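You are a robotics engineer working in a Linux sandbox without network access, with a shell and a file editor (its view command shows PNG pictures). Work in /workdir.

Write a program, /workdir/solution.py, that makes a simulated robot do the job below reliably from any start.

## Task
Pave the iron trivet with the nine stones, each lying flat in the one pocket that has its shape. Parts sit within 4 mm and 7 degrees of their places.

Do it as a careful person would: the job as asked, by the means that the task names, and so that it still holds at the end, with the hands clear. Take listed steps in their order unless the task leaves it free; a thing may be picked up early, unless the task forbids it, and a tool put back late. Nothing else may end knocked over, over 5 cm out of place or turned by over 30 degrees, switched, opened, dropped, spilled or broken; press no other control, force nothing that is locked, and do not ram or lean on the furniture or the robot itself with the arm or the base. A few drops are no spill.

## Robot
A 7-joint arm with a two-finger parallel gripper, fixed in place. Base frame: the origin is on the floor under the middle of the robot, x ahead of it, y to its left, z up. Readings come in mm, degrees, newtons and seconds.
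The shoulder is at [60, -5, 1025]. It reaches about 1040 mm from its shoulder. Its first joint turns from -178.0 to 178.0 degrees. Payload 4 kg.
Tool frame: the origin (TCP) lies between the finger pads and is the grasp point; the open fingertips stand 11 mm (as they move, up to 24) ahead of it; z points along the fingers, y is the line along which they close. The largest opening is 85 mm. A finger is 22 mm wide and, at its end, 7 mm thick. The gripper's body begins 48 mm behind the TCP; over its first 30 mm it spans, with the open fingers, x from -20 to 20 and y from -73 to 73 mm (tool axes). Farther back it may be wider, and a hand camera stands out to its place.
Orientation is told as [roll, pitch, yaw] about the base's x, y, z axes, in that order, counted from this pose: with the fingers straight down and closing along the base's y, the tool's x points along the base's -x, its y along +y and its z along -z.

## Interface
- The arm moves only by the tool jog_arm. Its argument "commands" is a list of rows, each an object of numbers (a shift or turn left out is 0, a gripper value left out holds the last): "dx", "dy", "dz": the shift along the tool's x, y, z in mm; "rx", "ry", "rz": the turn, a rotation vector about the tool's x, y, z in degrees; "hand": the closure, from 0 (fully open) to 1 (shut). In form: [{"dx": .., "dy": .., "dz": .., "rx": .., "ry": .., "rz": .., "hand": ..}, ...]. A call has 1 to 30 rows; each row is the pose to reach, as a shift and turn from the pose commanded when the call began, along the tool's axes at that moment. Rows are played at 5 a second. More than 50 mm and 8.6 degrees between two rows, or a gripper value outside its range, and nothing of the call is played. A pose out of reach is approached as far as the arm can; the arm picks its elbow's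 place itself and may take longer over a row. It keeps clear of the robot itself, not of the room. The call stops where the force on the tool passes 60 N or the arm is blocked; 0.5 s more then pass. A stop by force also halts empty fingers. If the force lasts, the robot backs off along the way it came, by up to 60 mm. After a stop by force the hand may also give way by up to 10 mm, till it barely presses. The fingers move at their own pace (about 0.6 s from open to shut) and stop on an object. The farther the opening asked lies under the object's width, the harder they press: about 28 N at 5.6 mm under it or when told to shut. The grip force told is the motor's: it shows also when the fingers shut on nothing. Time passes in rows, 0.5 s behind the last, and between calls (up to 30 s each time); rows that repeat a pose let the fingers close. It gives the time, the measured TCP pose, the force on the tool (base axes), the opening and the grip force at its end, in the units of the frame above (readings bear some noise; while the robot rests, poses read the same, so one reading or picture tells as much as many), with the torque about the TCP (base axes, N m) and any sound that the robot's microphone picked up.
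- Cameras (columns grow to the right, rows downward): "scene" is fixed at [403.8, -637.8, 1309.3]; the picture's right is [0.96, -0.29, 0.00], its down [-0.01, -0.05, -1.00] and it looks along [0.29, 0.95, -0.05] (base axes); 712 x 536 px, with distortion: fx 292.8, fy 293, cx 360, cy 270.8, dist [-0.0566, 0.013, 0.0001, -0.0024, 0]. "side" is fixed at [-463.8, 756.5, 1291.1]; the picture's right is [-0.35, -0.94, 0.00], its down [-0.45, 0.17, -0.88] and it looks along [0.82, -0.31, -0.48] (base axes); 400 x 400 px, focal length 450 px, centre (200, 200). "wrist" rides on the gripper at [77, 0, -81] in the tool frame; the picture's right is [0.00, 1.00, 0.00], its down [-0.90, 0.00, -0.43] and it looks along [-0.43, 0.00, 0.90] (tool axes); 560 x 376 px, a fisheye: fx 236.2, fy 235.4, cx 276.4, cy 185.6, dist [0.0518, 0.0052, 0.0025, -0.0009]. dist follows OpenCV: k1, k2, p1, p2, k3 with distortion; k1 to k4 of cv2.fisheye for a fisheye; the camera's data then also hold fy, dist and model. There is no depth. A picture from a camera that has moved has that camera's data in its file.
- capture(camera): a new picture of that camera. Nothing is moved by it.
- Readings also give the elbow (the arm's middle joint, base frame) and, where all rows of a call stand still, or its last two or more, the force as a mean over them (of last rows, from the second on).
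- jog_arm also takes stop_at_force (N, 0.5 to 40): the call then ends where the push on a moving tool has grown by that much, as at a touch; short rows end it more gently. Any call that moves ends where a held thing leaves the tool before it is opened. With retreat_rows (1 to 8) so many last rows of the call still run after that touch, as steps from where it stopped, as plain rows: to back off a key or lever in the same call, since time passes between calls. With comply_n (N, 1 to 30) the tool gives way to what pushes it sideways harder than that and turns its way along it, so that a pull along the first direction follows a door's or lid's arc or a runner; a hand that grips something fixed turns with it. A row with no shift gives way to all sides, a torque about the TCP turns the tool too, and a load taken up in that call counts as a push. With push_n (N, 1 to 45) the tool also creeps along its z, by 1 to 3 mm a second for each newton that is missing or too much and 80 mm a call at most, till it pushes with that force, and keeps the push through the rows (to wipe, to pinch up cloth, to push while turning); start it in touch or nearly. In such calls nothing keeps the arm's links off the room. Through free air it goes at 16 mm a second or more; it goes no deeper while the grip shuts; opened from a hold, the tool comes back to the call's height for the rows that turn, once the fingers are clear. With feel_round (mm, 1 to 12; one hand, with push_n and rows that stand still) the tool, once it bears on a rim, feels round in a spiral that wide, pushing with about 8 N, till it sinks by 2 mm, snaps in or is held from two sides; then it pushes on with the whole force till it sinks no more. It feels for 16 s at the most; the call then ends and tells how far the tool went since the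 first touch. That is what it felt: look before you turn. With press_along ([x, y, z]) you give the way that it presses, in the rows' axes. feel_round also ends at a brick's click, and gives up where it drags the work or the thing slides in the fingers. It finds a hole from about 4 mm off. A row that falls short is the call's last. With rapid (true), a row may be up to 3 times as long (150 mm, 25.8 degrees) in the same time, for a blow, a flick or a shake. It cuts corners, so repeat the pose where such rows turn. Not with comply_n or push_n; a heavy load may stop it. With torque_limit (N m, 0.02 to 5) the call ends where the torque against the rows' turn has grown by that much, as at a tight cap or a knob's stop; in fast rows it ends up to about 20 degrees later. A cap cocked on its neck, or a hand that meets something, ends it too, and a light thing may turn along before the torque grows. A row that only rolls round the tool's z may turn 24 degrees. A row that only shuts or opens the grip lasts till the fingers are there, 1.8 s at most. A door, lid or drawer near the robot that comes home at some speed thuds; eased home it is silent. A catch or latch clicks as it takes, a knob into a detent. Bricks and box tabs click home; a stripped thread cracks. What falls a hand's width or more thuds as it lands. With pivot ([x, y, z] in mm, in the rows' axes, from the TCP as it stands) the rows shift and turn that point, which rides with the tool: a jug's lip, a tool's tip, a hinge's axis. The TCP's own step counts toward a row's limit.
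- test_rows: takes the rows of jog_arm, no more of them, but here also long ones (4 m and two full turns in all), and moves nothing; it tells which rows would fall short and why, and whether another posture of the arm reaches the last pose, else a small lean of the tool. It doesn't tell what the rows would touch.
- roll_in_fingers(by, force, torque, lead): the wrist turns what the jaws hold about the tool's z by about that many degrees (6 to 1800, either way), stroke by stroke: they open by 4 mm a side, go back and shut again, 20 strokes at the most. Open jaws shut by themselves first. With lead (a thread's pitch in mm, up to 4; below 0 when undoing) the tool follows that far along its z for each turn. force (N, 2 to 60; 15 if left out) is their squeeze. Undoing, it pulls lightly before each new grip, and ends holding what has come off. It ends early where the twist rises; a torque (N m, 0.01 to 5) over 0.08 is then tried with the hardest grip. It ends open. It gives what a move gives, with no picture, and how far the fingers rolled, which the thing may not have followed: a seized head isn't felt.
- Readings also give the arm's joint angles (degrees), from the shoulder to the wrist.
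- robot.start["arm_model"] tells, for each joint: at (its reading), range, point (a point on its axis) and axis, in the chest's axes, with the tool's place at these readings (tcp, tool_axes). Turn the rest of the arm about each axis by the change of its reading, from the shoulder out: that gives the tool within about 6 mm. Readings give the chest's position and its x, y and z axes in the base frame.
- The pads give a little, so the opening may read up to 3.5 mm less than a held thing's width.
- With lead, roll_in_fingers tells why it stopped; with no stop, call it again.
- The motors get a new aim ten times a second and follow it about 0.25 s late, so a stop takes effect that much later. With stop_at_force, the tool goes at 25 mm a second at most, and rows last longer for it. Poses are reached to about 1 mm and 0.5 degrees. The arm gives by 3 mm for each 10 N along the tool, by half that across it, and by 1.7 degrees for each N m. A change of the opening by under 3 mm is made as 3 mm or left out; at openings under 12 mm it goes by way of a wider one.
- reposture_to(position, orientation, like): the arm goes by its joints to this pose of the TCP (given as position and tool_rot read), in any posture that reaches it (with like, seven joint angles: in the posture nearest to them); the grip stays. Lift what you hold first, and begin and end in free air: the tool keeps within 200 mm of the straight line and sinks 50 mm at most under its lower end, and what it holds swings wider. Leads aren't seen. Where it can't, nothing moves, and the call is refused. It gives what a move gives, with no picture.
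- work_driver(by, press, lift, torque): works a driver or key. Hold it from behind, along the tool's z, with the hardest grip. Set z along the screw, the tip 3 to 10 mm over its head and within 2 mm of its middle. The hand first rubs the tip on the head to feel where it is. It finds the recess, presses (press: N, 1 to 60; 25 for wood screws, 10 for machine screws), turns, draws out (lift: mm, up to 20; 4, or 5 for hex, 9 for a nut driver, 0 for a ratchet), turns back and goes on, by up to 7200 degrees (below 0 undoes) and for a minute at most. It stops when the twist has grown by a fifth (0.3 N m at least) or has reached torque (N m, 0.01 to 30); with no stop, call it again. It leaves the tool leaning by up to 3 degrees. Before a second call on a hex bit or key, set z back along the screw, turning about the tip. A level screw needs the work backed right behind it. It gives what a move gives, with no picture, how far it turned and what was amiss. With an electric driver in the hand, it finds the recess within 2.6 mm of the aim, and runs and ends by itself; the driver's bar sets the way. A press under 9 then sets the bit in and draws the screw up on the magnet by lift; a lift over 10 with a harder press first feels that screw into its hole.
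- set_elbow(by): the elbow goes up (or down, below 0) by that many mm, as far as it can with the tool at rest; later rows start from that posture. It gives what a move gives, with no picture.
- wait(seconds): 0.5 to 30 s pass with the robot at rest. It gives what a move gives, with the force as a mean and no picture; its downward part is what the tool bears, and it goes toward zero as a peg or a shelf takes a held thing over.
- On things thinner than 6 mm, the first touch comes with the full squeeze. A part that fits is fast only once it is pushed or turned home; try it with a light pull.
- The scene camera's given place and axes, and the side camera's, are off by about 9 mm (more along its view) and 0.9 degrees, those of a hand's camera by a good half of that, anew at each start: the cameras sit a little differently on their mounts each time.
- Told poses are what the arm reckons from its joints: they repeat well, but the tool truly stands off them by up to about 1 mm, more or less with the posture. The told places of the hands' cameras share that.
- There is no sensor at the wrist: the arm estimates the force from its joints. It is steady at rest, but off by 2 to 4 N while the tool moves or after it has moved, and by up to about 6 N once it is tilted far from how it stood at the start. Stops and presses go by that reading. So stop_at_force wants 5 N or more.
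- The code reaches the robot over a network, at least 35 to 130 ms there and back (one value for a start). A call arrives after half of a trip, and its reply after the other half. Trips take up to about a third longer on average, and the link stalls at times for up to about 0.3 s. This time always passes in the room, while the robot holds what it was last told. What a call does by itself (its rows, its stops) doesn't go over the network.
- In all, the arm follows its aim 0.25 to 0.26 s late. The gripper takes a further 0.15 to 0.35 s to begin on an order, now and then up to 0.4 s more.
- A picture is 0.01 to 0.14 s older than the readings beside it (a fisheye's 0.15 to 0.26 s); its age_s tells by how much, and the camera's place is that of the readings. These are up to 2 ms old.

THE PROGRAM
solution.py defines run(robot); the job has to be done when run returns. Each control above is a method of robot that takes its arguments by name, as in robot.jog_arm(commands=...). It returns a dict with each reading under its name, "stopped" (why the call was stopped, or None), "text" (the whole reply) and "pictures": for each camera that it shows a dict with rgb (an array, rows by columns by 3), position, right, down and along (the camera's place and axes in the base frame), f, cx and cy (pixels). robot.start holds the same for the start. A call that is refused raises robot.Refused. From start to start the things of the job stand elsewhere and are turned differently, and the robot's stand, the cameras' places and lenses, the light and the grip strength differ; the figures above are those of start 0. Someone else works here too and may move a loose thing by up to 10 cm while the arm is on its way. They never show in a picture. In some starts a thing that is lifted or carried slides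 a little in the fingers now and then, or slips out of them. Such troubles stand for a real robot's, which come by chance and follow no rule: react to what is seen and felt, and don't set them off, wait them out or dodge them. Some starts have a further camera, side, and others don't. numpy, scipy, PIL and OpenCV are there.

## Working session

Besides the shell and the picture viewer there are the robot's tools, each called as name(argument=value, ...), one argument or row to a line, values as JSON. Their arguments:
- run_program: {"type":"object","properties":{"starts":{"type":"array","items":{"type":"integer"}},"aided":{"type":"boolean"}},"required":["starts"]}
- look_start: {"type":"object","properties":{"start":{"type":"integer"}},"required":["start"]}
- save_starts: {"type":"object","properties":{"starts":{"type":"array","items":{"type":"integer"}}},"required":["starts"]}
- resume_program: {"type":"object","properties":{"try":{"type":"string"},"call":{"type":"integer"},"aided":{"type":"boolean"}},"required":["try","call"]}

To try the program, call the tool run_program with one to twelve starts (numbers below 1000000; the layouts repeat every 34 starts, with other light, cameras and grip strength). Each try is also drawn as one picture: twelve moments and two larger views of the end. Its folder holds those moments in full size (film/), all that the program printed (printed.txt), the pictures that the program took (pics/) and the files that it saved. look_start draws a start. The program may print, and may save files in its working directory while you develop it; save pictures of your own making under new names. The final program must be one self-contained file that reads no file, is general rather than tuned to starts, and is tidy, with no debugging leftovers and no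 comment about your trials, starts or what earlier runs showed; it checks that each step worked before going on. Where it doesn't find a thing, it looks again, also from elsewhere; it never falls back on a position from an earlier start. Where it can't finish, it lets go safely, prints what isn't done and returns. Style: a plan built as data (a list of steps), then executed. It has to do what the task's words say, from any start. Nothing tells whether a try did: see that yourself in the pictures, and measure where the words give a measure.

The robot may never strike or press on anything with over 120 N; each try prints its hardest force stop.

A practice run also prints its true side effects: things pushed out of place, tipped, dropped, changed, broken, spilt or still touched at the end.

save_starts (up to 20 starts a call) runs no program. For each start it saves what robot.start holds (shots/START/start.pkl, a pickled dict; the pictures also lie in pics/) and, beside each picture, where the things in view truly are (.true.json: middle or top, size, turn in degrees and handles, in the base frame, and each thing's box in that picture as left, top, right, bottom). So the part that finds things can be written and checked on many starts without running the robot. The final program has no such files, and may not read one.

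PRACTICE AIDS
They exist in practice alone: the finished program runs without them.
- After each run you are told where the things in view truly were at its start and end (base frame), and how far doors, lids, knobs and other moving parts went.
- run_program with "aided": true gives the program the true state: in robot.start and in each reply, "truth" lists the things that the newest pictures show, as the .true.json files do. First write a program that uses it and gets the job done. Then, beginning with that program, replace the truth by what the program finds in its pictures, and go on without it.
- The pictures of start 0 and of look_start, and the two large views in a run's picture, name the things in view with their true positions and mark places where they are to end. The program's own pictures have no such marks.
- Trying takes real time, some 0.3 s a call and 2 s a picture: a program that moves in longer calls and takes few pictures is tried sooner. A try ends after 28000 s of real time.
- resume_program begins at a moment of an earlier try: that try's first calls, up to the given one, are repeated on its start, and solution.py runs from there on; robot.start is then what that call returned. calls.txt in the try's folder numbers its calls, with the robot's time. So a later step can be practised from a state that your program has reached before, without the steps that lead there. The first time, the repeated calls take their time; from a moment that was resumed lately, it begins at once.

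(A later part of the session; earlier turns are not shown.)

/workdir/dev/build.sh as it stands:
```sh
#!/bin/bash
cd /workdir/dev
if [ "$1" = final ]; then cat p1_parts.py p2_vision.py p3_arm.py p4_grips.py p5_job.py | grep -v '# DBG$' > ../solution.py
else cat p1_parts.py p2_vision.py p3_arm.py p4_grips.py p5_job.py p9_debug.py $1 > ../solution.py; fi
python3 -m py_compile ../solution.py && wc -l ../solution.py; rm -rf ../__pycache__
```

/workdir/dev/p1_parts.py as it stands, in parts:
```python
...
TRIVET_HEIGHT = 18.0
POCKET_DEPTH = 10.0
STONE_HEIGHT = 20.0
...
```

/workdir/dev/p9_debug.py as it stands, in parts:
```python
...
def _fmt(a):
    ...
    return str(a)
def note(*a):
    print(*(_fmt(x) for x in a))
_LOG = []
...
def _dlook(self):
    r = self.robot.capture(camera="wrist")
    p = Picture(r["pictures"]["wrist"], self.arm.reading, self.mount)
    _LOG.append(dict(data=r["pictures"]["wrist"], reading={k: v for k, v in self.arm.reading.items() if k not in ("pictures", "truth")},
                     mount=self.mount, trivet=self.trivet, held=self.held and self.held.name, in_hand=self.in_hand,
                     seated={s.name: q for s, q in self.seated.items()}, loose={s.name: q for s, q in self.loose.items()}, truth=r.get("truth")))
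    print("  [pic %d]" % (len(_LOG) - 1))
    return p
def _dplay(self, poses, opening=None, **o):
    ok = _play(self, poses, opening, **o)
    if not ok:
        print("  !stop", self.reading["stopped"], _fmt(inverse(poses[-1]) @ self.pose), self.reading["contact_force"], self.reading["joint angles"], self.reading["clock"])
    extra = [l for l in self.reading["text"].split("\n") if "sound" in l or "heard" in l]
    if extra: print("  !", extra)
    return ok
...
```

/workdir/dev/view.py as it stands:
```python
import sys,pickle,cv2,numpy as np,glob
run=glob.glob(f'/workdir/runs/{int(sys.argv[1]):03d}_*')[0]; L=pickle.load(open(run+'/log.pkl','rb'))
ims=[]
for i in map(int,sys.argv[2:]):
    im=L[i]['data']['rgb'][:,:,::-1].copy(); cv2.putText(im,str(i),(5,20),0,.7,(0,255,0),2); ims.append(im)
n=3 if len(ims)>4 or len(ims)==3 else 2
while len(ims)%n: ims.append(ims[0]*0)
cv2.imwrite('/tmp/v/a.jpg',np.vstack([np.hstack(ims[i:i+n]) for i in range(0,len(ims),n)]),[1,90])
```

```bash
cd /workdir/runs/007_start0; cat printed.txt | cut -c1-220 | head -330
```

```text
take_posture  0.00 [1.40 14.90 -31.30 80.00 7.70 87.10 147.80]
find_trivet  8.30 [15.70 8.30 -10.70 93.50 2.30 66.30 -1.70]
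  [pic 0]
  spot trivet <432.37 523.33 787.97 | 0.00 -0.00 -46.78> 0.94 0.75 [0.33 0.37 0.38 0.55 0.56 0.57 0.94 0.94]
  [pic 1]
  spot trivet <430.11 521.03 784.36 | 0.00 0.00 -46.78> 0.97 0.59 [0.24 0.24 0.24 0.28 0.60 0.62 0.63 0.97]
calibrate_camera  13.80 [44.40 35.60 -17.40 79.10 13.10 55.20 -9.70]
  [pic 2]
  spot trivet <431.07 520.94 785.01 | 0.00 0.00 -46.78> 0.97 0.78 [0.22 0.22 0.25 0.28 0.65 0.66 0.66 0.97]
  [pic 3]
  spot trivet <432.11 520.62 784.86 | -0.00 0.00 -46.89> 0.92 0.86 [0.26 0.38 0.40 0.54 0.56 0.57 0.92 0.92]
  [pic 4]
  spot trivet <436.34 515.86 783.05 | -0.01 0.00 -46.76> 0.95 0.75 [0.25 0.25 0.28 0.30 0.57 0.57 0.62 0.95]
  [pic 5]
  spot trivet <430.03 526.44 783.21 | 0.01 -0.00 -46.64> 0.91 0.73 [0.22 0.22 0.25 0.53 0.54 0.56 0.91 0.91]
  [pic 6]
  spot trivet <435.41 523.30 784.72 | 0.01 -0.00 -46.83> 0.96 0.81 [0.23 0.27 0.33 0.40 0.56 0.60 0.60 0.96]
  calibrated [0.51, -5.1, 7.22] [-0.09, 0.57, -0.59] <434.11 521.67 776.37 | 0.00 0.00 -46.05> 0.28
find_stones  32.90 [61.50 57.00 38.20 45.50 -41.80 90.80 -60.10]
  [pic 7]
  glimpse [[546.0, 246.0, 783.0] [268.0, 664.0, 783.0] [702.0, 229.0, 783.0] [75.0, 732.0, 783.0] [150.0, 798.0, 783.0] [630.0, 159.0, 783.0] [270.0, 664.0, 783.0] [195.0, 597.0, 783.0] [171.0, 697.0, 783.0]]
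  [pic 8]
  [pic 9]
  locate [623.98, 202.5, 783.37] [[grey corner [0.86 0.53 0.51 0.45 0.86 0.53]] [brown shield [0.83 0.56 0.40 0.56 0.51 0.84 0.53 0.47 0.56 0.49]] [beige corner [0.78 0.61 0.58 0.55 0.53 0.78 0.61 0.58 0.53 0.56]] [brown
   found grey corner <543.02 244.67 782.71 | -2.70 1.19 179.17> <543.11 244.74 782.44 | -0.00 0.00 179.13> 0.85 False
   found brown shield <615.18 314.90 781.93 | -1.51 -1.11 54.26> <615.35 314.97 781.71 | -0.00 0.00 55.09> 0.82 False
   found grey block <626.97 157.88 782.34 | 2.13 0.28 -76.28> <626.97 157.94 782.16 | 0.00 0.00 -76.32> 0.82 False
   found beige corner <699.00 227.84 783.27 | 2.13 2.77 113.72> <699.03 227.76 782.82 | 0.00 0.00 114.38> 0.76 False
  [pic 10]
  [pic 11]
  locate [172.43, 697.76, 783.37] [[brown wedge [0.83 0.59 0.53 0.83 0.54 0.45]] [beige centre [0.84 0.46 0.55 0.84 0.46 0.53 0.46 0.55]] [beige long [0.82 0.54 0.47 0.82 0.51 0.38]] [grey trapezium [0.89 0.52 0.46 0.57 
   found grey trapezium <195.70 599.08 784.08 | -1.41 0.51 96.94> <195.79 598.69 783.87 | -0.00 -0.00 96.75> 0.88 False
   found beige centre <150.70 800.44 783.34 | -2.03 -2.09 -3.77> <150.72 799.92 783.51 | -0.00 -0.00 -3.81> 0.83 False
   found brown wedge <75.53 734.20 781.69 | -2.74 0.78 -3.96> <75.45 734.12 781.83 | -0.00 0.00 -4.57> 0.82 False
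   found beige long <269.70 665.71 785.61 | 1.82 1.02 -0.27> <269.73 665.83 785.71 | 0.00 0.00 -0.79> 0.81 False
   found brown corner <171.82 698.25 783.57 | 1.99 -2.08 103.65> <171.75 698.64 783.56 | 0.00 -0.00 104.20> 0.73 False
pick grey corner 54.90 [99.10 46.00 26.20 66.20 -21.00 60.20 7.60] [47.91 0.89 8.00]
  [pic 12]
  before pick <0.08 -0.66 -0.00 | 0.00 0.00 0.07> 0.90 1.10 65.91
  grip 47.91 48.10 27.70 <-0.29 0.34 0.10 | -0.21 -0.00 0.10>
  [pic 13]
  in hand <1.25 -0.42 -0.32 | 0.05 0.67 0.12> 0.94 0.80 48.10
carry grey corner 70.80 [61.40 58.60 62.60 78.10 -43.90 74.00 -89.90]
  [pic 14]
  in hand <-0.45 0.26 0.74 | 0.12 0.89 -0.10> 0.93 0.81 48.10
  trivet <0.94 0.18 0.59 | -0.02 -0.04 0.01> 0.95 0.48
  aim 0.00 113.59 1.04
insert grey corner 76.50 [71.60 60.80 33.30 49.90 -28.60 68.00 -2.60]
  [pic 15]
  in hand <0.02 0.08 -0.09 | 0.04 0.01 0.02> 0.94 0.80 48.10
  trivet <0.02 0.03 0.63 | -0.07 -0.01 -0.01> 0.94 0.37
  aim 0.00 113.60 1.17
  line up [0.27 1.36]
  down <-0.29 0.18 0.85 | 0.18 0.09 -0.10> [0.00 0.40 1.30] None
  [pic 16]
  in hand <-0.05 0.43 0.19 | 0.41 -0.28 0.13> 0.95 0.70 48.10
  in pocket <-0.34 0.60 1.04 | 0.59 -0.20 0.02> 1.39 [0.86 1.39]
release grey corner 81.70 [72.10 63.50 32.70 51.50 -28.40 64.00 -2.70]
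  let go 54.00 0.00
  [pic 17]
  released <-0.61 0.58 0.25 | 0.07 0.28 -0.47> 0.93 1.00
pick brown shield 87.20 [72.20 62.40 34.50 49.00 -28.80 68.30 -2.90] [53.48 0.04 0.00]
  [pic 18]
  before pick <-1.67 -1.40 -0.00 | -0.00 0.00 -0.94> 0.87 1.13 71.48
  grip 53.48 53.20 27.40 <0.36 0.13 0.33 | 0.30 0.20 -0.06>
  [pic 19]
  in hand <-0.73 -0.73 -0.97 | 0.70 1.40 -0.91> 0.92 0.77 53.20
carry brown shield 98.30 [40.60 56.70 28.70 57.60 -25.50 71.10 39.10]
  [pic 20]
  in hand <-9.59 0.12 -7.09 | -0.27 1.85 0.07> 0.92 0.81 53.20
  trivet <-0.78 -0.66 0.23 | 0.07 0.04 0.00> 0.95 0.60
  aim 0.34 24.58 9.99
insert brown shield 102.60 [63.40 71.60 46.90 26.60 -42.10 90.20 -89.20]
  [pic 21]
  in hand <0.38 -0.33 0.34 | -0.11 0.03 0.23> 0.94 0.81 53.20
  trivet <0.22 -0.26 0.05 | 0.03 0.06 0.01> 0.95 0.57
  aim 0.33 24.08 9.66
  line up [0.27 0.51]
  down <-0.91 -0.50 -0.48 | 0.23 0.02 -0.09> [-0.90 2.00 0.00] None
  [pic 22]
  in hand <-0.72 -0.09 -0.72 | 0.43 0.47 -0.53> 0.96 0.69 53.20
  in pocket <-1.63 -0.59 -1.20 | 0.66 0.49 -0.62> -0.66 [2.18 1.71]
release brown shield 108.20 [65.60 72.10 47.20 33.20 -41.20 84.00 -87.60]
  let go 58.30 0.20
  [pic 23]
  released <0.14 -0.30 -0.30 | 0.08 0.02 -0.07> 0.97 1.00
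pick brown wedge 113.20 [64.80 71.30 47.20 30.40 -40.50 87.20 -88.50] [38.33 0.70 20.00]
  [pic 24]
  before pick <0.60 -0.77 0.00 | -0.00 0.00 -0.23> 0.82 1.00 56.33
  grip 38.33 38.30 27.30 <-0.44 0.38 0.23 | -0.02 -0.10 0.05>
  [pic 25]
  in hand <-0.06 0.19 0.07 | -4.50 0.07 0.26> 0.88 0.85 38.30
carry brown wedge 125.00 [105.50 68.30 33.40 33.90 -11.90 76.10 -72.40]
  [pic 26]
  in hand <0.66 -0.44 0.88 | 1.50 0.71 0.15> 0.93 0.83 38.30
  trivet <-0.37 0.80 0.30 | 0.01 -0.11 0.04> 0.98 0.67
  aim 0.00 4.74 -1.10
insert brown wedge 129.30 [87.40 59.10 41.90 62.90 -15.30 60.90 -81.30]
  [pic 27]
  in hand <-0.25 -0.31 0.17 | 1.23 -0.43 -0.09> 0.97 0.83 38.30
  trivet <0.03 -0.20 0.31 | 0.02 -0.08 -0.00> 0.96 0.64
  aim 0.00 4.73 -0.50
  line up [0.62 0.59]
  line up [0.36 1.09]
  down <0.27 0.22 2.47 | 0.14 -0.04 0.00> [-0.10 1.00 1.90] None
  [pic 28]
  in hand <0.07 -0.23 -0.17 | 0.75 0.02 -0.03> 0.91 0.70 38.30
  in pocket <0.35 -0.01 2.30 | 0.89 -0.02 -0.03> 2.69 [0.48 2.70]
release brown wedge 135.60 [85.80 63.80 41.50 59.20 -17.50 62.70 -80.50]
  let go 43.50 0.50
  [pic 29]
  released <0.34 0.31 0.21 | -0.02 0.06 -0.42> 0.93 1.00
pick beige long 141.30 [85.80 61.80 41.90 57.90 -16.60 65.80 -80.30] [42.07 0.56 8.00]
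  [pic 30]
  before pick <0.97 -0.58 -0.00 | 0.00 0.00 -2.31> 0.71 1.13 60.07
  grip 42.07 42.40 27.60 <-0.24 0.12 -0.29 | 0.17 -0.20 0.20>
  [pic 31]
  in hand <0.32 -2.36 -2.78 | 1.17 -0.05 0.55> 0.92 0.85 42.40
carry beige long 153.20 [72.10 59.50 2.60 46.80 -5.00 66.30 17.50]
  [pic 32]
  in hand <-0.16 0.61 -0.32 | -1.83 0.26 0.12> 0.94 0.86 42.40
  trivet <0.18 0.52 0.08 | 0.05 -0.11 -0.07> 0.94 0.70
  aim 0.00 14.87 5.59
insert beige long 157.10 [69.60 47.50 14.80 73.40 -11.20 54.10 -10.50]
  [pic 33]
  in hand <0.34 -0.19 0.04 | 0.06 -0.04 0.01> 0.97 0.85 42.40
  trivet <0.22 -0.14 -0.07 | 0.02 -0.10 0.03> 0.92 0.63
  aim 0.00 14.49 5.61
  line up [0.49 0.48]
  down <-0.07 0.03 0.88 | 0.08 -0.15 -0.14> [-0.70 -0.40 2.20] None
  [pic 34]
  in hand <-0.58 0.05 0.09 | 0.16 -0.27 0.05> 0.98 0.72 42.40
  in pocket <-0.65 0.08 0.97 | 0.25 -0.42 -0.09> 1.19 [0.58 1.19]
release beige long 162.50 [70.30 49.60 14.50 77.80 -11.40 45.90 -11.10]
  let go 48.30 0.00
  [pic 35]
  released <-0.68 0.18 0.48 | -0.23 -0.04 -0.07> 0.97 1.00
pick beige centre 168.20 [70.40 47.70 14.80 76.90 -10.80 48.70 -11.40] [51.07 0.83 25.00]
  [pic 36]
  before pick <1.17 -0.00 0.00 | -0.00 0.00 -0.06> 0.93 1.00 69.07
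  grip 51.07 51.30 27.50 <-0.68 0.04 -0.41 | -0.15 0.10 -0.32>
  [pic 37]
  in hand <0.21 0.12 0.24 | 0.96 1.35 0.04> 0.88 0.73 51.30
carry beige centre 179.10 [95.50 66.00 23.00 39.20 -7.20 56.00 -33.90]
  [pic 38]
  in hand <0.01 -0.52 0.35 | 0.06 -0.31 -0.04> 0.90 0.73 51.30
  trivet <-0.56 -0.67 0.14 | -0.02 -0.09 0.04> 0.98 0.59
  aim 0.00 3.53 1.14
insert beige centre 183.30 [85.30 49.00 35.10 84.60 -7.30 37.90 -47.90]
  [pic 39]
  in hand <0.30 0.06 -0.14 | 0.26 -0.06 0.04> 0.92 0.72 51.30
  trivet <0.10 0.21 0.38 | 0.01 -0.09 0.00> 0.97 0.53
  aim 0.00 3.32 1.27
  line up [0.54 0.54]
  line up [0.65 1.24]
  line up [0.75 1.34]
  down <0.26 0.56 1.77 | 0.24 0.23 -0.21> [-1.10 -0.20 2.60] None
  [pic 40]
  in hand <-0.26 -0.19 -0.01 | -0.22 -0.07 0.26> 0.91 0.74 51.30
  in pocket <0.01 0.37 1.75 | 0.02 0.16 0.05> 1.84 [0.40 1.84]
release beige centre 192.10 [84.10 52.40 33.70 85.50 -9.50 33.70 -47.20]
  let go 56.40 0.00
  [pic 41]
  released <-0.26 0.02 0.58 | -0.12 0.18 0.22> 0.93 1.00
pick beige corner 198.20 [84.50 50.10 34.50 84.30 -8.40 37.40 -46.90] [45.30 0.08 8.00]
  [pic 42]
  before pick <0.09 0.90 -0.00 | -0.00 0.00 0.31> 0.82 1.12 63.30
  grip 45.30 45.10 27.80 <-0.14 0.30 -0.56 | 0.13 -0.00 -0.21>
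  [pic 43]
  in hand <0.67 0.95 -1.00 | -0.80 -0.49 0.30> 0.92 0.76 45.10
carry beige corner 209.10 [35.50 64.20 39.70 44.00 -27.80 78.10 -75.20]
  [pic 44]
  in hand <-1.44 0.24 -1.67 | -0.98 3.46 -0.28> 0.91 0.76 45.10
  trivet <1.12 -0.08 -0.34 | 0.10 0.04 -0.20> 0.91 0.59
  aim 0.00 25.47 5.26
insert beige corner 216.50 [43.10 65.30 -6.60 34.70 -2.50 79.40 88.50]
  [pic 45]
  in hand <0.65 -0.53 -0.90 | 0.68 -0.54 0.43> 0.96 0.77 45.10
  trivet <-0.00 -0.13 -0.04 | 0.10 0.04 0.00> 0.91 0.58
  aim 0.00 24.67 6.45
  line up [1.34 1.11]
  line up [0.15 1.52]
  down <0.33 0.04 0.54 | -0.10 0.09 0.09> [0.90 -0.40 0.40] None
  [pic 46]
  in hand <-0.89 0.21 0.55 | 0.50 -1.38 0.12> 0.96 0.65 45.10
  in pocket <-0.56 0.25 1.10 | 0.40 -1.29 0.21> 1.83 [0.52 1.84]
release beige corner 222.90 [44.50 66.50 -5.40 38.40 -0.70 74.00 87.50]
  let go 50.50 0.10
  [pic 47]
  released <-0.56 -0.16 0.03 | -0.06 -0.08 0.11> 0.97 1.00
pick grey block 227.80 [44.50 65.20 -5.60 37.00 -0.60 76.70 87.30] [58.40 0.52 0.00]
  [pic 48]
  before pick <0.21 -1.57 -0.00 | -0.00 0.00 0.21> 0.91 1.14 76.40
  grip 58.40 57.50 27.50 <-0.15 -0.40 -0.51 | -0.10 -0.20 0.02>
  [pic 49]
  in hand <0.62 -0.73 -0.25 | -1.00 0.70 -0.15> 0.90 0.79 57.50
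carry grey block 240.60 [26.20 49.30 21.50 72.00 -18.20 62.20 14.00]
  !stop stopped in row 8: the held thing left the tool; the commanded pose is now the measured one <-46.50 183.11 2.71 | 0.10 -0.55 15.65> [0.4, -0.4, -0.3] [41.0, 51.9, 18.9, 65.9, -15.8, 64.3, 9.4] 243.1
grey block: the stone slipped out of the fingers
find_stones  243.10 [41.00 51.90 18.90 65.90 -15.80 64.30 9.40]
  [pic 50]
  [pic 51]
  locate [578.35, 323.33, 783.37] [[grey block [0.84 0.58 0.44 0.84 0.56 0.48 0.52]]]
   found grey block <635.40 275.18 782.54 | 1.14 0.87 -72.56> <635.41 275.16 782.47 | 0.00 0.00 -72.52> 0.82 False
pick grey block 247.40 [50.50 33.20 18.60 88.90 -12.60 48.00 3.80] [58.40 0.52 0.00]
  [pic 52]
  before pick <0.39 -1.55 -0.00 | 0.00 0.00 0.22> 0.88 1.14 76.40
  grip 58.40 57.50 27.50 <-0.24 -0.15 -0.41 | -0.20 0.20 -0.08>
  [pic 53]
  in hand <0.26 -0.75 -0.70 | -0.38 -0.52 0.67> 0.92 0.80 57.50
carry grey block 257.40 [33.40 55.40 19.20 57.90 -16.70 68.90 4.90]
  [pic 54]
  in hand <-0.50 -0.20 -0.11 | -0.95 -0.08 -0.58> 0.95 0.79 57.50
  trivet <-0.31 -0.34 -0.20 | 0.01 0.01 0.13> 0.97 0.37
  aim 0.00 3.66 3.35
insert grey block 260.90 [55.00 54.70 14.20 58.60 -12.70 67.30 4.60]
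  [pic 55]
  in hand <0.25 0.26 0.23 | 0.30 0.36 -0.08> 0.95 0.79 57.50
  trivet <-0.23 -0.18 -0.06 | 0.03 0.00 0.00> 0.98 0.45
  aim 0.00 3.39 3.39
  line up [0.69 0.74]
  line up [0.70 0.89]
  line up [0.60 1.39]
  down <-0.12 -0.69 0.16 | -0.29 0.20 -0.23> [-0.50 -3.00 1.00] None
  [pic 56]
  in hand <0.22 0.19 0.34 | 0.69 0.49 -0.14> 0.98 0.65 57.50
  in pocket <0.10 -0.50 0.51 | 0.40 0.68 -0.37> 1.02 [0.61 1.02]
release grey block 269.70 [55.30 57.20 14.50 61.40 -14.10 62.00 6.20]
  let go 62.90 0.00
  [pic 57]
  released <-0.23 0.21 -0.20 | -0.16 0.09 -0.08> 0.98 1.00
pick grey trapezium 275.30 [55.20 55.40 14.60 59.80 -13.50 65.30 5.70] [63.16 0.09 0.00]
  [pic 58]
  before pick <0.71 0.50 -0.00 | 0.00 -0.00 -0.09> 0.85 1.21 81.16
  grip 63.16 63.20 27.80 <0.21 0.30 -0.19 | 0.10 0.10 0.14>
  [pic 59]
  in hand <0.10 -0.93 -1.39 | 1.87 -0.37 0.93> 0.87 0.94 63.20
carry grey trapezium 288.40 [71.80 53.60 -11.30 61.60 10.00 65.80 84.80]
  [pic 60]
  in hand <0.55 -0.38 -0.55 | -2.78 0.63 -0.30> 0.93 0.93 63.20
  trivet <-0.64 0.39 0.16 | 0.07 0.01 0.07> 0.97 0.48
  aim 0.00 4.31 4.72
insert grey trapezium 294.60 [66.60 48.10 21.00 74.40 -18.30 62.30 -18.90]
  [pic 61]
  in hand <-0.17 -0.00 -0.38 | -0.03 -0.16 0.14> 0.94 0.94 63.20
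  trivet <-0.17 -0.05 0.21 | 0.08 0.02 0.04> 0.97 0.34
  aim 0.00 4.43 4.94
  line up [0.76 1.00]
  line up [0.62 1.30]
  line up [0.58 1.25]
  !stop stopped in row 11: the force on the tool changed by as much as was asked; the commanded pose now lies on the row's line, as far along as the tool got <-1.07 -0.17 -0.74 | 0.22 0.22 -0.01> [0.7, -0.7, -1.1] [68.2,
  down <-0.55 -0.91 0.25 | 0.28 0.13 0.01> [0.70 -0.70 -1.10] stopped in row 11: the force on the tool changed by as much as was asked; the commanded pose now lies on the row's line, as far along as the tool got
  [pic 62]
  in hand <-0.05 0.99 1.20 | 1.24 0.46 -0.55> 0.98 0.72 63.20
  in pocket <-0.60 0.08 1.45 | 1.51 0.59 -0.54> 2.21 [1.32 2.22]
release grey trapezium 303.50 [68.20 49.60 21.60 80.40 -20.50 52.40 -17.20]
  let go 68.30 0.10
  [pic 63]
  released <-0.75 0.67 0.17 | 0.27 0.14 0.08> 0.97 1.00
pick brown corner 309.20 [68.40 47.60 22.10 79.20 -19.50 55.50 -17.90] [52.08 0.45 8.00]
  [pic 64]
  before pick <-1.09 -0.39 -0.00 | 0.00 -0.00 -0.27> 0.84 1.15 70.08
  grip 52.08 52.10 27.50 <-0.16 0.05 -0.03 | -0.09 -0.10 -0.04>
  [pic 65]
  in hand <-1.26 -0.11 -1.48 | -0.38 -1.11 0.19> 0.94 0.87 52.10
carry brown corner 320.30 [78.80 62.20 0.00 41.40 -4.80 69.90 37.10]
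  [pic 66]
  in hand <-0.22 -0.73 -0.47 | -0.72 1.34 0.24> 0.92 0.87 52.10
  trivet <-0.51 -0.62 0.17 | 0.01 -0.01 0.03> 0.98 0.20
  aim 0.00 3.89 4.00
insert brown corner 326.50 [72.90 50.40 39.70 77.30 -26.60 61.00 -67.50]
  [pic 67]
  in hand <0.25 0.24 0.54 | 0.27 -0.02 -0.16> 0.94 0.87 52.10
  trivet <-0.03 0.06 0.52 | 0.01 -0.01 0.04> 0.97 0.16
  aim 0.00 4.11 3.64
  line up [0.60 0.33]
  line up [0.52 0.53]
  line up [0.39 0.73]
  down <0.14 -0.14 -0.32 | 0.04 0.28 0.22> [0.60 1.20 -0.50] None
  [pic 68]
  in hand <0.57 -0.23 0.37 | 0.05 -0.28 -0.14> 0.97 0.70 52.10
  in pocket <0.71 -0.36 0.04 | 0.09 0.01 0.07> 0.09 [0.83 0.09]
release brown corner 334.10 [73.60 53.40 38.70 80.10 -27.50 55.00 -67.70]
  let go 57.20 0.00
  [pic 69]
  released <0.65 -0.38 0.00 | -0.11 -0.05 -0.06> 0.97 1.00
inspect  339.70 [74.20 51.30 39.80 79.00 -25.80 57.80 -68.60]
  [pic 70]
  [pic 71]
  [pic 72]
  trivet <1.07 1.28 0.20 | 0.03 -0.03 -0.16> 0.99 0.92
  inspect grey corner <-0.50 1.17 1.14 | -0.49 -1.50 -0.41> 0.88 [1.16 1.98]
  inspect brown shield <0.66 -0.08 1.49 | -1.98 -0.04 -0.24> 0.85 [1.15 2.49]
  inspect brown wedge <-1.17 0.83 0.86 | -1.96 -0.20 0.15> 0.89 [1.18 1.74]
  inspect beige long <-1.21 1.36 1.17 | 0.52 -1.17 -0.02> 0.96 [1.75 1.76]
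  inspect beige centre <-1.41 -0.11 1.36 | 0.03 -0.41 -0.06> 0.89 [1.30 1.52]
  inspect beige corner <-0.42 -0.11 1.04 | -1.01 0.58 0.17> 0.81 [0.89 1.69]
  inspect grey block <-0.10 1.05 1.03 | 0.31 0.96 0.07> 0.87 [1.28 1.65]
  inspect grey trapezium <-0.94 0.93 1.39 | 1.64 -0.92 0.35> 0.92 [1.79 2.24]
  inspect brown corner <0.85 -0.46 1.04 | 0.70 1.41 0.03> 0.89 [0.44 2.00]
All nine stones lie in their pockets.
```

View /workdir/runs/007_start0/film.png

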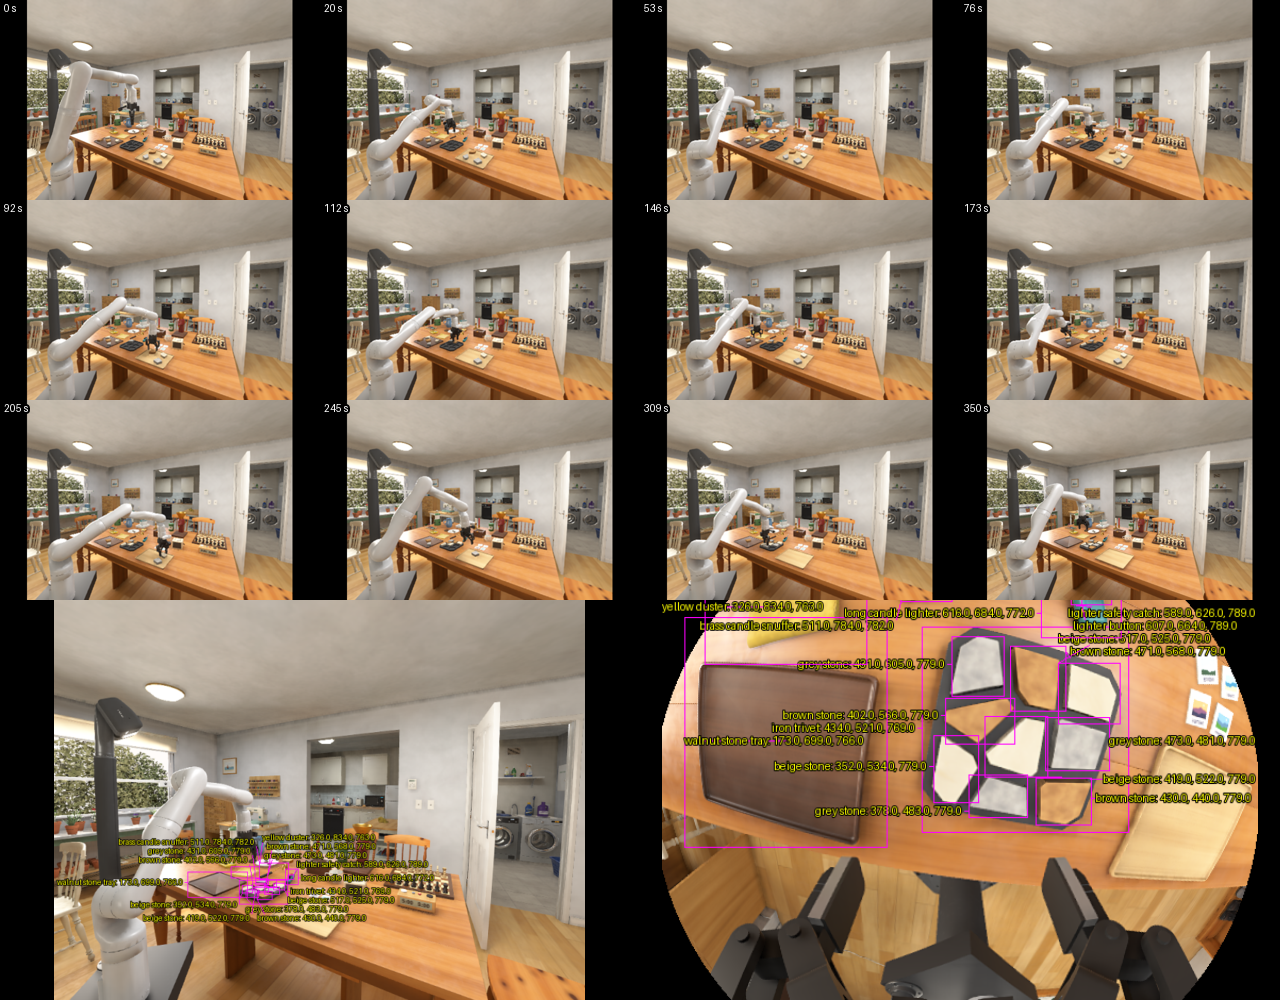

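```bash
cd /workdir/runs/007_start0; ls; ls pics | head -5; ls film; head -5 calls.txt
cd /workdir/dev
sed -i 's/^POCKET_DEPTH = 10.0/POCKET_DEPTH = 9.0/; /^TRAY_RIM/d' p1_parts.py
python3 - <<'E'
s=open('p9_debug.py').read()
s=s.replace('''def note(*a):
    print(*(_fmt(x) for x in a))''','''_NOTES = open("notes.txt", "w")
_print = print
def note(*a):
    _print(*(_fmt(x) for x in a), file=_NOTES, flush=True)
def print(*a):
    _print(*a); _print("**", *a, file=_NOTES, flush=True)''')
s=s.replace('print("  [pic','note("  [pic').replace('print("  !stop"','note("  !stop"').replace('print("  !", extra)','note("  !", extra)')
open('p9_debug.py','w').write(s)
E
./build.sh
```

```text
calls.txt
film
film.png
log.pkl
pics
printed.txt
solution.py
000_scene.json
000_scene.png
000_side.json
000_side.png
000_wrist.json
00_0s.png
01_20s.png
02_53s.png
03_76s.png
04_92s.png
05_112s.png
06_146s.png
07_173s.png
08_205s.png
09_245s.png
10_309s.png
11_350s.png
1 8.3 s reposture_to
2 10.3 s jog_arm
3 10.4 s capture
4 13.8 s jog_arm
5 13.9 s capture
1335 ../solution.py
```

run_program(
  starts=[1,2,4,6,9,12],
)

```text
start 1: the program ran to its end; ended at 351 s after 221 calls; force stops 0; side effects: none; picture: runs/008_start1/film.png
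truly, at the start (base frame, mm): iron trivet middle [459.0, 464.0, 769.0], turned 36.0 degrees; beige stone middle [311.0, 645.0, 775.0], turned 0.0 degrees; grey stone middle [233.0, 574.0, 775.0], turned 99.0 degrees; brown stone middle [207.0, 670.0, 775.0], turned 106.0 degrees; brown stone middle [110.0, 704.0, 775.0], turned -3.0 degrees; beige stone middle [178.0, 777.0, 775.0], turned -2.0 degrees; grey stone middle [616.0, 148.0, 775.0], turned -76.0 degrees; grey stone middle [532.0, 237.0, 775.0], turned 180.0 degrees; brown stone middle [608.0, 301.0, 775.0], turned 54.0 degrees; beige stone middle [691.0, 217.0, 775.0], turned 114.0 degrees; beech stone tray middle [613.0, 226.0, 766.0], turned -46.0 degrees
truly, at the end (base frame, mm): iron trivet middle [459.0, 464.0, 769.0], turned 36.0 degrees; beige stone middle [434.0, 385.0, 779.0], turned 36.0 degrees; grey stone middle [489.0, 402.0, 779.0], turned 35.0 degrees; brown stone middle [538.0, 450.0, 779.0], turned 36.0 degrees; brown stone middle [409.0, 439.0, 779.0], turned 36.0 degrees; beige stone middle [456.0, 450.0, 779.0], turned 36.0 degrees; grey stone middle [503.0, 498.0, 779.0], turned 36.0 degrees; grey stone middle [375.0, 473.0, 779.0], turned 35.0 degrees; brown stone middle [417.0, 508.0, 779.0], turned 36.0 degrees; beige stone middle [467.0, 548.0, 779.0], turned 36.0 degrees; lighter safety catch middle [624.0, 590.0, 789.0], slid to 0.0 (shut 0.0, open 14.0); walnut stone tray middle [209.0, 674.0, 766.0], turned -46.0 degrees; long candle lighter middle [652.0, 649.0, 772.0], turned -25.0 degrees; lighter button middle [642.0, 628.0, 789.0], slid to -0.0 (shut 0.0, open 3.0); brass candle snuffer middle [547.0, 749.0, 782.0], turned 127.0 degrees; yellow duster middle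 [361.0, 799.0, 763.0], its own corners [[453.0, 815.0, 761.0], [448.0, 819.0, 763.0], [446.0, 815.0, 764.0], [447.0, 810.0, 766.0]], 27% lying open
truly, parts that move: lighter safety catch slides from 0 (shut) to 14 (open) mm: 0 at the start, 0 to 0 on the way, 0 at the end; lighter button slides from 0 (shut) to 3 (open) mm: -0 at the start, -0 to -0 on the way, -0 at the end; test key slides from 0 (shut) to 3 (open) mm: -0 at the start, -0 to -0 on the way, -0 at the end
grey corner: the stone slipped out of the fingers
grey corner: the stone slipped out of the fingers
All nine stones lie in their pockets.

start 2: the program ran to its end; ended at 389 s after 250 calls; force stops 0; side effects: none; picture: runs/008_start2/film.png
truly, at the start (base frame, mm): iron trivet middle [392.0, 316.0, 769.0], turned 41.0 degrees; beige stone middle [322.0, 488.0, 775.0], turned -1.0 degrees; grey stone middle [244.0, 419.0, 775.0], turned 98.0 degrees; brown stone middle [219.0, 514.0, 775.0], turned 106.0 degrees; brown stone middle [123.0, 550.0, 775.0], turned -3.0 degrees; beige stone middle [191.0, 622.0, 775.0], turned -2.0 degrees; grey stone middle [635.0, 27.0, 775.0], turned -71.0 degrees; grey stone middle [543.0, 108.0, 775.0], turned -175.0 degrees; brown stone middle [613.0, 178.0, 775.0], turned 59.0 degrees; beige stone middle [704.0, 102.0, 775.0], turned 119.0 degrees; walnut stone tray middle [221.0, 519.0, 766.0], turned -47.0 degrees; yellow duster middle [326.0, 693.0, 763.0], its own corners [[417.0, 709.0, 761.0], [413.0, 713.0, 763.0], [411.0, 709.0, 764.0], [412.0, 704.0, 766.0]], 27% lying open; lighter safety catch middle [589.0, 484.0, 789.0], slid to 0.0 (shut 0.0, open 14.0)
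truly, at the end (base frame, mm): iron trivet middle [392.0, 316.0, 769.0], turned 41.0 degrees; beige stone middle [375.0, 235.0, 779.0], turned 41.0 degrees; grey stone middle [429.0, 257.0, 779.0], turned 41.0 degrees; brown stone middle [472.0, 309.0, 779.0], turned 40.0 degrees; brown stone middle [345.0, 286.0, 779.0], turned 41.0 degrees; beige stone middle [391.0, 301.0, 779.0], turned 41.0 degrees; grey stone middle [434.0, 354.0, 779.0], turned 41.0 degrees; grey stone middle [309.0, 317.0, 779.0], turned 39.0 degrees; brown stone middle [346.0, 354.0, 779.0], turned 41.0 degrees; beige stone middle [393.0, 400.0, 779.0], turned 41.0 degrees; walnut stone tray middle [221.0, 519.0, 766.0], turned -47.0 degrees; lighter safety catch middle [589.0, 484.0, 789.0], slid to 0.0 (shut 0.0, open 14.0); long candle lighter middle [616.0, 543.0, 772.0], turned -25.0 degrees; lighter button middle [607.0, 522.0, 789.0], slid to -0.0 (shut 0.0, open 3.0); brass candle snuffer middle [511.0, 643.0, 782.0], turned 127.0 degrees; yellow duster middle [326.0, 693.0, 763.0], its own corners [[417.0, 709.0, 761.0], [413.0, 713.0, 763.0], [411.0, 709.0, 764.0], [412.0, 704.0, 766.0]], 27% lying open
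truly, parts that move: lighter safety catch slides from 0 (shut) to 14 (open) mm: 0 at the start, 0 to 0 on the way, 0 at the end; lighter button slides from 0 (shut) to 3 (open) mm: -0 at the start, -0 to -0 on the way, -0 at the end; test key slides from 0 (shut) to 3 (open) mm: -0 at the start, -0 to -0 on the way, -0 at the end
grey trapezium: the fingers have no room with this grip
All nine stones lie in their pockets.

start 4: the program ran to its end; ended at 386 s after 236 calls; force stops 0; side effects: none; picture: runs/008_start4/film.png
truly, at the start (base frame, mm): iron trivet middle [536.0, 428.0, 769.0], turned -44.0 degrees; beige stone middle [410.0, 535.0, 775.0], turned 1.0 degrees; grey stone middle [334.0, 463.0, 775.0], turned 100.0 degrees; brown stone middle [306.0, 558.0, 775.0], turned 108.0 degrees; brown stone middle [208.0, 590.0, 775.0], turned -1.0 degrees; beige stone middle [275.0, 664.0, 775.0], turned 0.0 degrees; grey stone middle [723.0, 55.0, 775.0], turned -82.0 degrees; grey stone middle [648.0, 152.0, 775.0], turned 174.0 degrees; brown stone middle [730.0, 208.0, 775.0], turned 48.0 degrees; beige stone middle [804.0, 116.0, 775.0], turned 108.0 degrees; beech stone tray middle [728.0, 133.0, 766.0], turned -52.0 degrees
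truly, at the end (base frame, mm): iron trivet middle [536.0, 428.0, 769.0], turned -44.0 degrees; beige stone middle [453.0, 437.0, 779.0], turned -44.0 degrees; grey stone middle [481.0, 387.0, 779.0], turned -44.0 degrees; brown stone middle [535.0, 347.0, 779.0], turned -43.0 degrees; brown stone middle [502.0, 471.0, 779.0], turned -44.0 degrees; beige stone middle [522.0, 427.0, 779.0], turned -44.0 degrees; grey stone middle [577.0, 389.0, 779.0], turned -44.0 degrees; grey stone middle [529.0, 510.0, 779.0], turned -44.0 degrees; brown stone middle [570.0, 477.0, 779.0], turned -45.0 degrees; beige stone middle [620.0, 435.0, 779.0], turned -44.0 degrees; walnut stone tray middle [308.0, 562.0, 766.0], turned -45.0 degrees; lighter safety catch middle [695.0, 520.0, 789.0], slid to 0.0 (shut 0.0, open 14.0); long candle lighter middle [722.0, 578.0, 772.0], turned -25.0 degrees; lighter button middle [713.0, 558.0, 789.0], slid to -0.0 (shut 0.0, open 3.0); brass candle snuffer middle [617.0, 678.0, 782.0], turned 127.0 degrees; yellow duster middle [432.0, 728.0, 763.0], its own corners [[523.0, 744.0, 761.0], [519.0, 748.0, 763.0], [517.0, 745.0, 764.0], [518.0, 740.0, 766.0]], 27% lying open
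truly, parts that move: lighter safety catch slides from 0 (shut) to 14 (open) mm: 0 at the start, 0 to 0 on the way, 0 at the end; lighter button slides from 0 (shut) to 3 (open) mm: -0 at the start, -0 to -0 on the way, -0 at the end; test key slides from 0 (shut) to 3 (open) mm: -0 at the start, -0 to -0 on the way, -0 at the end
beige long: the stone is not where it was
grey block: the stone is not where it was
All nine stones lie in their pockets.

start 6: the program ran to its end; ended at 366 s after 224 calls; force stops 0; side effects: none; picture: runs/008_start6/film.png
truly, at the start (base frame, mm): iron trivet middle [478.0, 468.0, 769.0], turned -39.0 degrees; beige stone middle [336.0, 595.0, 775.0], turned 1.0 degrees; grey stone middle [259.0, 523.0, 775.0], turned 100.0 degrees; brown stone middle [233.0, 618.0, 775.0], turned 107.0 degrees; brown stone middle [135.0, 651.0, 775.0], turned -2.0 degrees; beige stone middle [202.0, 725.0, 775.0], turned -1.0 degrees; grey stone middle [667.0, 136.0, 775.0], turned -69.0 degrees; grey stone middle [573.0, 214.0, 775.0], turned -173.0 degrees; brown stone middle [640.0, 287.0, 775.0], turned 61.0 degrees; beige stone middle [733.0, 213.0, 775.0], turned 121.0 degrees; beech stone tray middle [655.0, 213.0, 766.0], turned -39.0 degrees
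truly, at the end (base frame, mm): iron trivet middle [478.0, 468.0, 769.0], turned -39.0 degrees; beige stone middle [396.0, 469.0, 779.0], turned -39.0 degrees; grey stone middle [428.0, 422.0, 779.0], turned -39.0 degrees; brown stone middle [485.0, 387.0, 779.0], turned -39.0 degrees; brown stone middle [441.0, 508.0, 779.0], turned -39.0 degrees; beige stone middle [464.0, 467.0, 779.0], turned -39.0 degrees; grey stone middle [523.0, 433.0, 779.0], turned -39.0 degrees; grey stone middle [465.0, 550.0, 779.0], turned -39.0 degrees; brown stone middle [509.0, 519.0, 779.0], turned -39.0 degrees; beige stone middle [561.0, 482.0, 779.0], turned -40.0 degrees; walnut stone tray middle [234.0, 622.0, 766.0], turned -45.0 degrees; lighter safety catch middle [624.0, 590.0, 789.0], slid to 0.0 (shut 0.0, open 14.0); long candle lighter middle [652.0, 649.0, 772.0], turned -25.0 degrees; lighter button middle [642.0, 628.0, 789.0], slid to -0.0 (shut 0.0, open 3.0); brass candle snuffer middle [547.0, 749.0, 782.0], turned 127.0 degrees; yellow duster middle [361.0, 799.0, 763.0], its own corners [[453.0, 815.0, 761.0], [448.0, 819.0, 763.0], [446.0, 815.0, 764.0], [447.0, 810.0, 766.0]], 27% lying open
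truly, parts that move: lighter safety catch slides from 0 (shut) to 14 (open) mm: 0 at the start, 0 to 0 on the way, 0 at the end; lighter button slides from 0 (shut) to 3 (open) mm: -0 at the start, -0 to -0 on the way, -0 at the end; test key slides from 0 (shut) to 3 (open) mm: -0 at the start, -0 to -0 on the way, -0 at the end
grey trapezium: the pocket is out of reach with this grip
All nine stones lie in their pockets.

start 9: the program ran to its end; ended at 56 s after 28 calls; force stops 0; side effects: none; picture: runs/008_start9/film.png
truly, at the start (base frame, mm): iron trivet middle [492.0, 514.0, 769.0], turned -127.0 degrees; beige stone middle [359.0, 643.0, 775.0], turned -5.0 degrees; grey stone middle [275.0, 581.0, 775.0], turned 93.0 degrees; brown stone middle [259.0, 678.0, 775.0], turned 101.0 degrees; brown stone middle [166.0, 722.0, 775.0], turned -8.0 degrees; beige stone middle [240.0, 788.0, 775.0], turned -7.0 degrees; grey stone middle [671.0, 166.0, 775.0], turned -78.0 degrees; grey stone middle [589.0, 257.0, 775.0], turned 178.0 degrees; brown stone middle [666.0, 319.0, 775.0], turned 53.0 degrees; beige stone middle [748.0, 233.0, 775.0], turned 113.0 degrees; beech stone tray middle [670.0, 244.0, 766.0], turned -47.0 degrees
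truly, at the end (base frame, mm): iron trivet middle [492.0, 514.0, 769.0], turned -127.0 degrees; beige stone middle [359.0, 643.0, 775.0], turned -5.0 degrees; grey stone middle [275.0, 581.0, 775.0], turned 93.0 degrees; brown stone middle [259.0, 678.0, 775.0], turned 101.0 degrees; brown stone middle [166.0, 722.0, 775.0], turned -8.0 degrees; beige stone middle [240.0, 788.0, 775.0], turned -7.0 degrees; grey stone middle [671.0, 166.0, 775.0], turned -78.0 degrees; grey stone middle [589.0, 257.0, 775.0], turned 178.0 degrees; brown stone middle [666.0, 319.0, 775.0], turned 53.0 degrees; beige stone middle [748.0, 233.0, 775.0], turned 113.0 degrees
truly, parts that move: lighter safety catch slides from 0 (shut) to 14 (open) mm: 0 at the start, 0 to 0 on the way, 0 at the end; lighter button slides from 0 (shut) to 3 (open) mm: -0 at the start, -0 to -0 on the way, -0 at the end
find_trivet: the trivet was not found
take_posture: it found no way there; nothing moved
take_posture: it found no way there; nothing moved
take_posture: it found no way there; nothing moved
take_posture: it found no way there; nothing moved
take_posture: it found no way there; nothing moved
take_posture: it found no way there; nothing moved
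take_posture: it found no way there; nothing moved
Not in their pockets: grey corner, brown shield, beige corner, brown wedge, beige centre, grey block, beige long, grey trapezium, brown corner

start 12: the program ran to its end; ended at 336 s after 203 calls; force stops 0; side effects: none; picture: runs/008_start12/film.png
truly, at the start (base frame, mm): iron trivet middle [475.0, 325.0, 769.0], turned -36.0 degrees; beige stone middle [371.0, 508.0, 775.0], turned 8.0 degrees; grey stone middle [304.0, 428.0, 775.0], turned 107.0 degrees; brown stone middle [266.0, 519.0, 775.0], turned 114.0 degrees; brown stone middle [165.0, 540.0, 775.0], turned 5.0 degrees; beige stone middle [223.0, 621.0, 775.0], turned 6.0 degrees; grey stone middle [702.0, 6.0, 775.0], turned -79.0 degrees; grey stone middle [621.0, 98.0, 775.0], turned 177.0 degrees; brown stone middle [699.0, 159.0, 775.0], turned 52.0 degrees; beige stone middle [779.0, 72.0, 775.0], turned 112.0 degrees; beech stone tray middle [702.0, 84.0, 766.0], turned -48.0 degrees
truly, at the end (base frame, mm): iron trivet middle [475.0, 325.0, 769.0], turned -36.0 degrees; beige stone middle [392.0, 324.0, 779.0], turned -36.0 degrees; grey stone middle [427.0, 278.0, 779.0], turned -36.0 degrees; brown stone middle [485.0, 245.0, 779.0], turned -36.0 degrees; brown stone middle [435.0, 364.0, 779.0], turned -36.0 degrees; beige stone middle [460.0, 324.0, 779.0], turned -36.0 degrees; grey stone middle [521.0, 293.0, 779.0], turned -36.0 degrees; grey stone middle [457.0, 407.0, 779.0], turned -37.0 degrees; brown stone middle [503.0, 378.0, 779.0], turned -36.0 degrees; beige stone middle [557.0, 343.0, 779.0], turned -36.0 degrees; walnut stone tray middle [267.0, 524.0, 766.0], turned -38.0 degrees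; lighter safety catch middle [660.0, 484.0, 789.0], slid to 0.0 (shut 0.0, open 14.0); long candle lighter middle [687.0, 543.0, 772.0], turned -25.0 degrees; lighter button middle [677.0, 522.0, 789.0], slid to -0.0 (shut 0.0, open 3.0); brass candle snuffer middle [582.0, 643.0, 782.0], turned 127.0 degrees; yellow duster middle [396.0, 693.0, 763.0], its own corners [[488.0, 709.0, 761.0], [483.0, 713.0, 763.0], [482.0, 709.0, 764.0], [483.0, 704.0, 766.0]], 27% lying open
truly, parts that move: lighter safety catch slides from 0 (shut) to 14 (open) mm: 0 at the start, 0 to 0 on the way, 0 at the end; lighter button slides from 0 (shut) to 3 (open) mm: -0 at the start, -0 to -0 on the way, -0 at the end; test key slides from 0 (shut) to 3 (open) mm: -0 at the start, -0 to -0 on the way, -0 at the end
All nine stones lie in their pockets.
```

```bash
cd /workdir/runs; cut -c1-250 008_start9/notes.txt; cd ../dev; sed -i 's/run=glob.glob(f.\/workdir\/runs\/{int(sys.argv\[1\]):03d}_\*.)\[0\]/a=sys.argv[1].split(":"); run=glob.glob(f"\/workdir\/runs\/{int(a[0]):03d}_start"+(a[1] if len(a)>1 else "*"))[0]/' view.py; python3 view.py 8:9 0 1 2 3 4 5
```

```text
take_posture  0.00 [36.20 23.00 -5.00 75.30 1.90 81.90 139.10]
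find_trivet  7.90 [35.70 8.10 -4.30 93.50 0.90 66.40 -0.50]
  [pic 0]
  spot trivet <498.55 521.46 791.91 | 0.00 -0.00 -127.47> 0.92 0.54 [0.29 0.31 0.44 0.44 0.46 0.53 0.59 0.92]
  [pic 1]
  spot trivet <505.28 523.40 775.73 | -0.00 0.00 -37.52> 0.53 0.56 [0.21 0.21 0.22 0.23 0.37 0.49 0.51 0.53]
  [pic 2]
  spot trivet <491.42 523.40 792.06 | 0.00 0.00 -127.43> 0.88 0.64 [0.31 0.31 0.40 0.45 0.45 0.46 0.53 0.88]
  [pic 3]
  spot trivet <505.20 523.60 775.61 | -0.00 0.00 -37.46> 0.53 0.57 [0.22 0.24 0.31 0.46 0.48 0.49 0.49 0.53]
  [pic 4]
  spot trivet <511.21 477.87 803.59 | 0.00 0.00 -127.71> 0.38 0.73 [0.23 0.25 0.28 0.30 0.31 0.32 0.33 0.38]
  [pic 5]
  spot trivet <260.20 644.36 784.21 | 0.00 -0.00 -51.50> 0.29 0.65 [0.20 0.25 0.26 0.26 0.27 0.27 0.29 0.29]
  [pic 6]
  spot trivet <133.73 -765.31 753.07 | -0.00 -0.00 131.26> 0.38 0.52 [0.23 0.25 0.27 0.27 0.29 0.29 0.34 0.38]
  [pic 7]
  spot trivet <206.30 716.70 775.28 | -0.00 -0.00 128.86> 0.33 0.64 [0.22 0.23 0.24 0.25 0.25 0.27 0.27 0.33]
** find_trivet: the trivet was not found
take_posture  53.30 [88.70 30.20 -59.30 82.80 30.90 70.60 -24.60]
** take_posture: it found no way there; nothing moved
take_posture  53.30 [88.70 30.20 -59.30 82.80 30.90 70.60 -24.60]
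** take_posture: it found no way there; nothing moved
take_posture  53.30 [88.70 30.20 -59.30 82.80 30.90 70.60 -24.60]
** take_posture: it found no way there; nothing moved
take_posture  53.30 [88.70 30.20 -59.30 82.80 30.90 70.60 -24.60]
** take_posture: it found no way there; nothing moved
take_posture  53.30 [88.70 30.20 -59.30 82.80 30.90 70.60 -24.60]
** take_posture: it found no way there; nothing moved
take_posture  53.30 [88.70 30.20 -59.30 82.80 30.90 70.60 -24.60]
** take_posture: it found no way there; nothing moved
take_posture  53.30 [88.70 30.20 -59.30 82.80 30.90 70.60 -24.60]
** take_posture: it found no way there; nothing moved
** Not in their pockets: grey corner, brown shield, beige corner, brown wedge, beige centre, grey block, beige long, grey trapezium, brown corner
```

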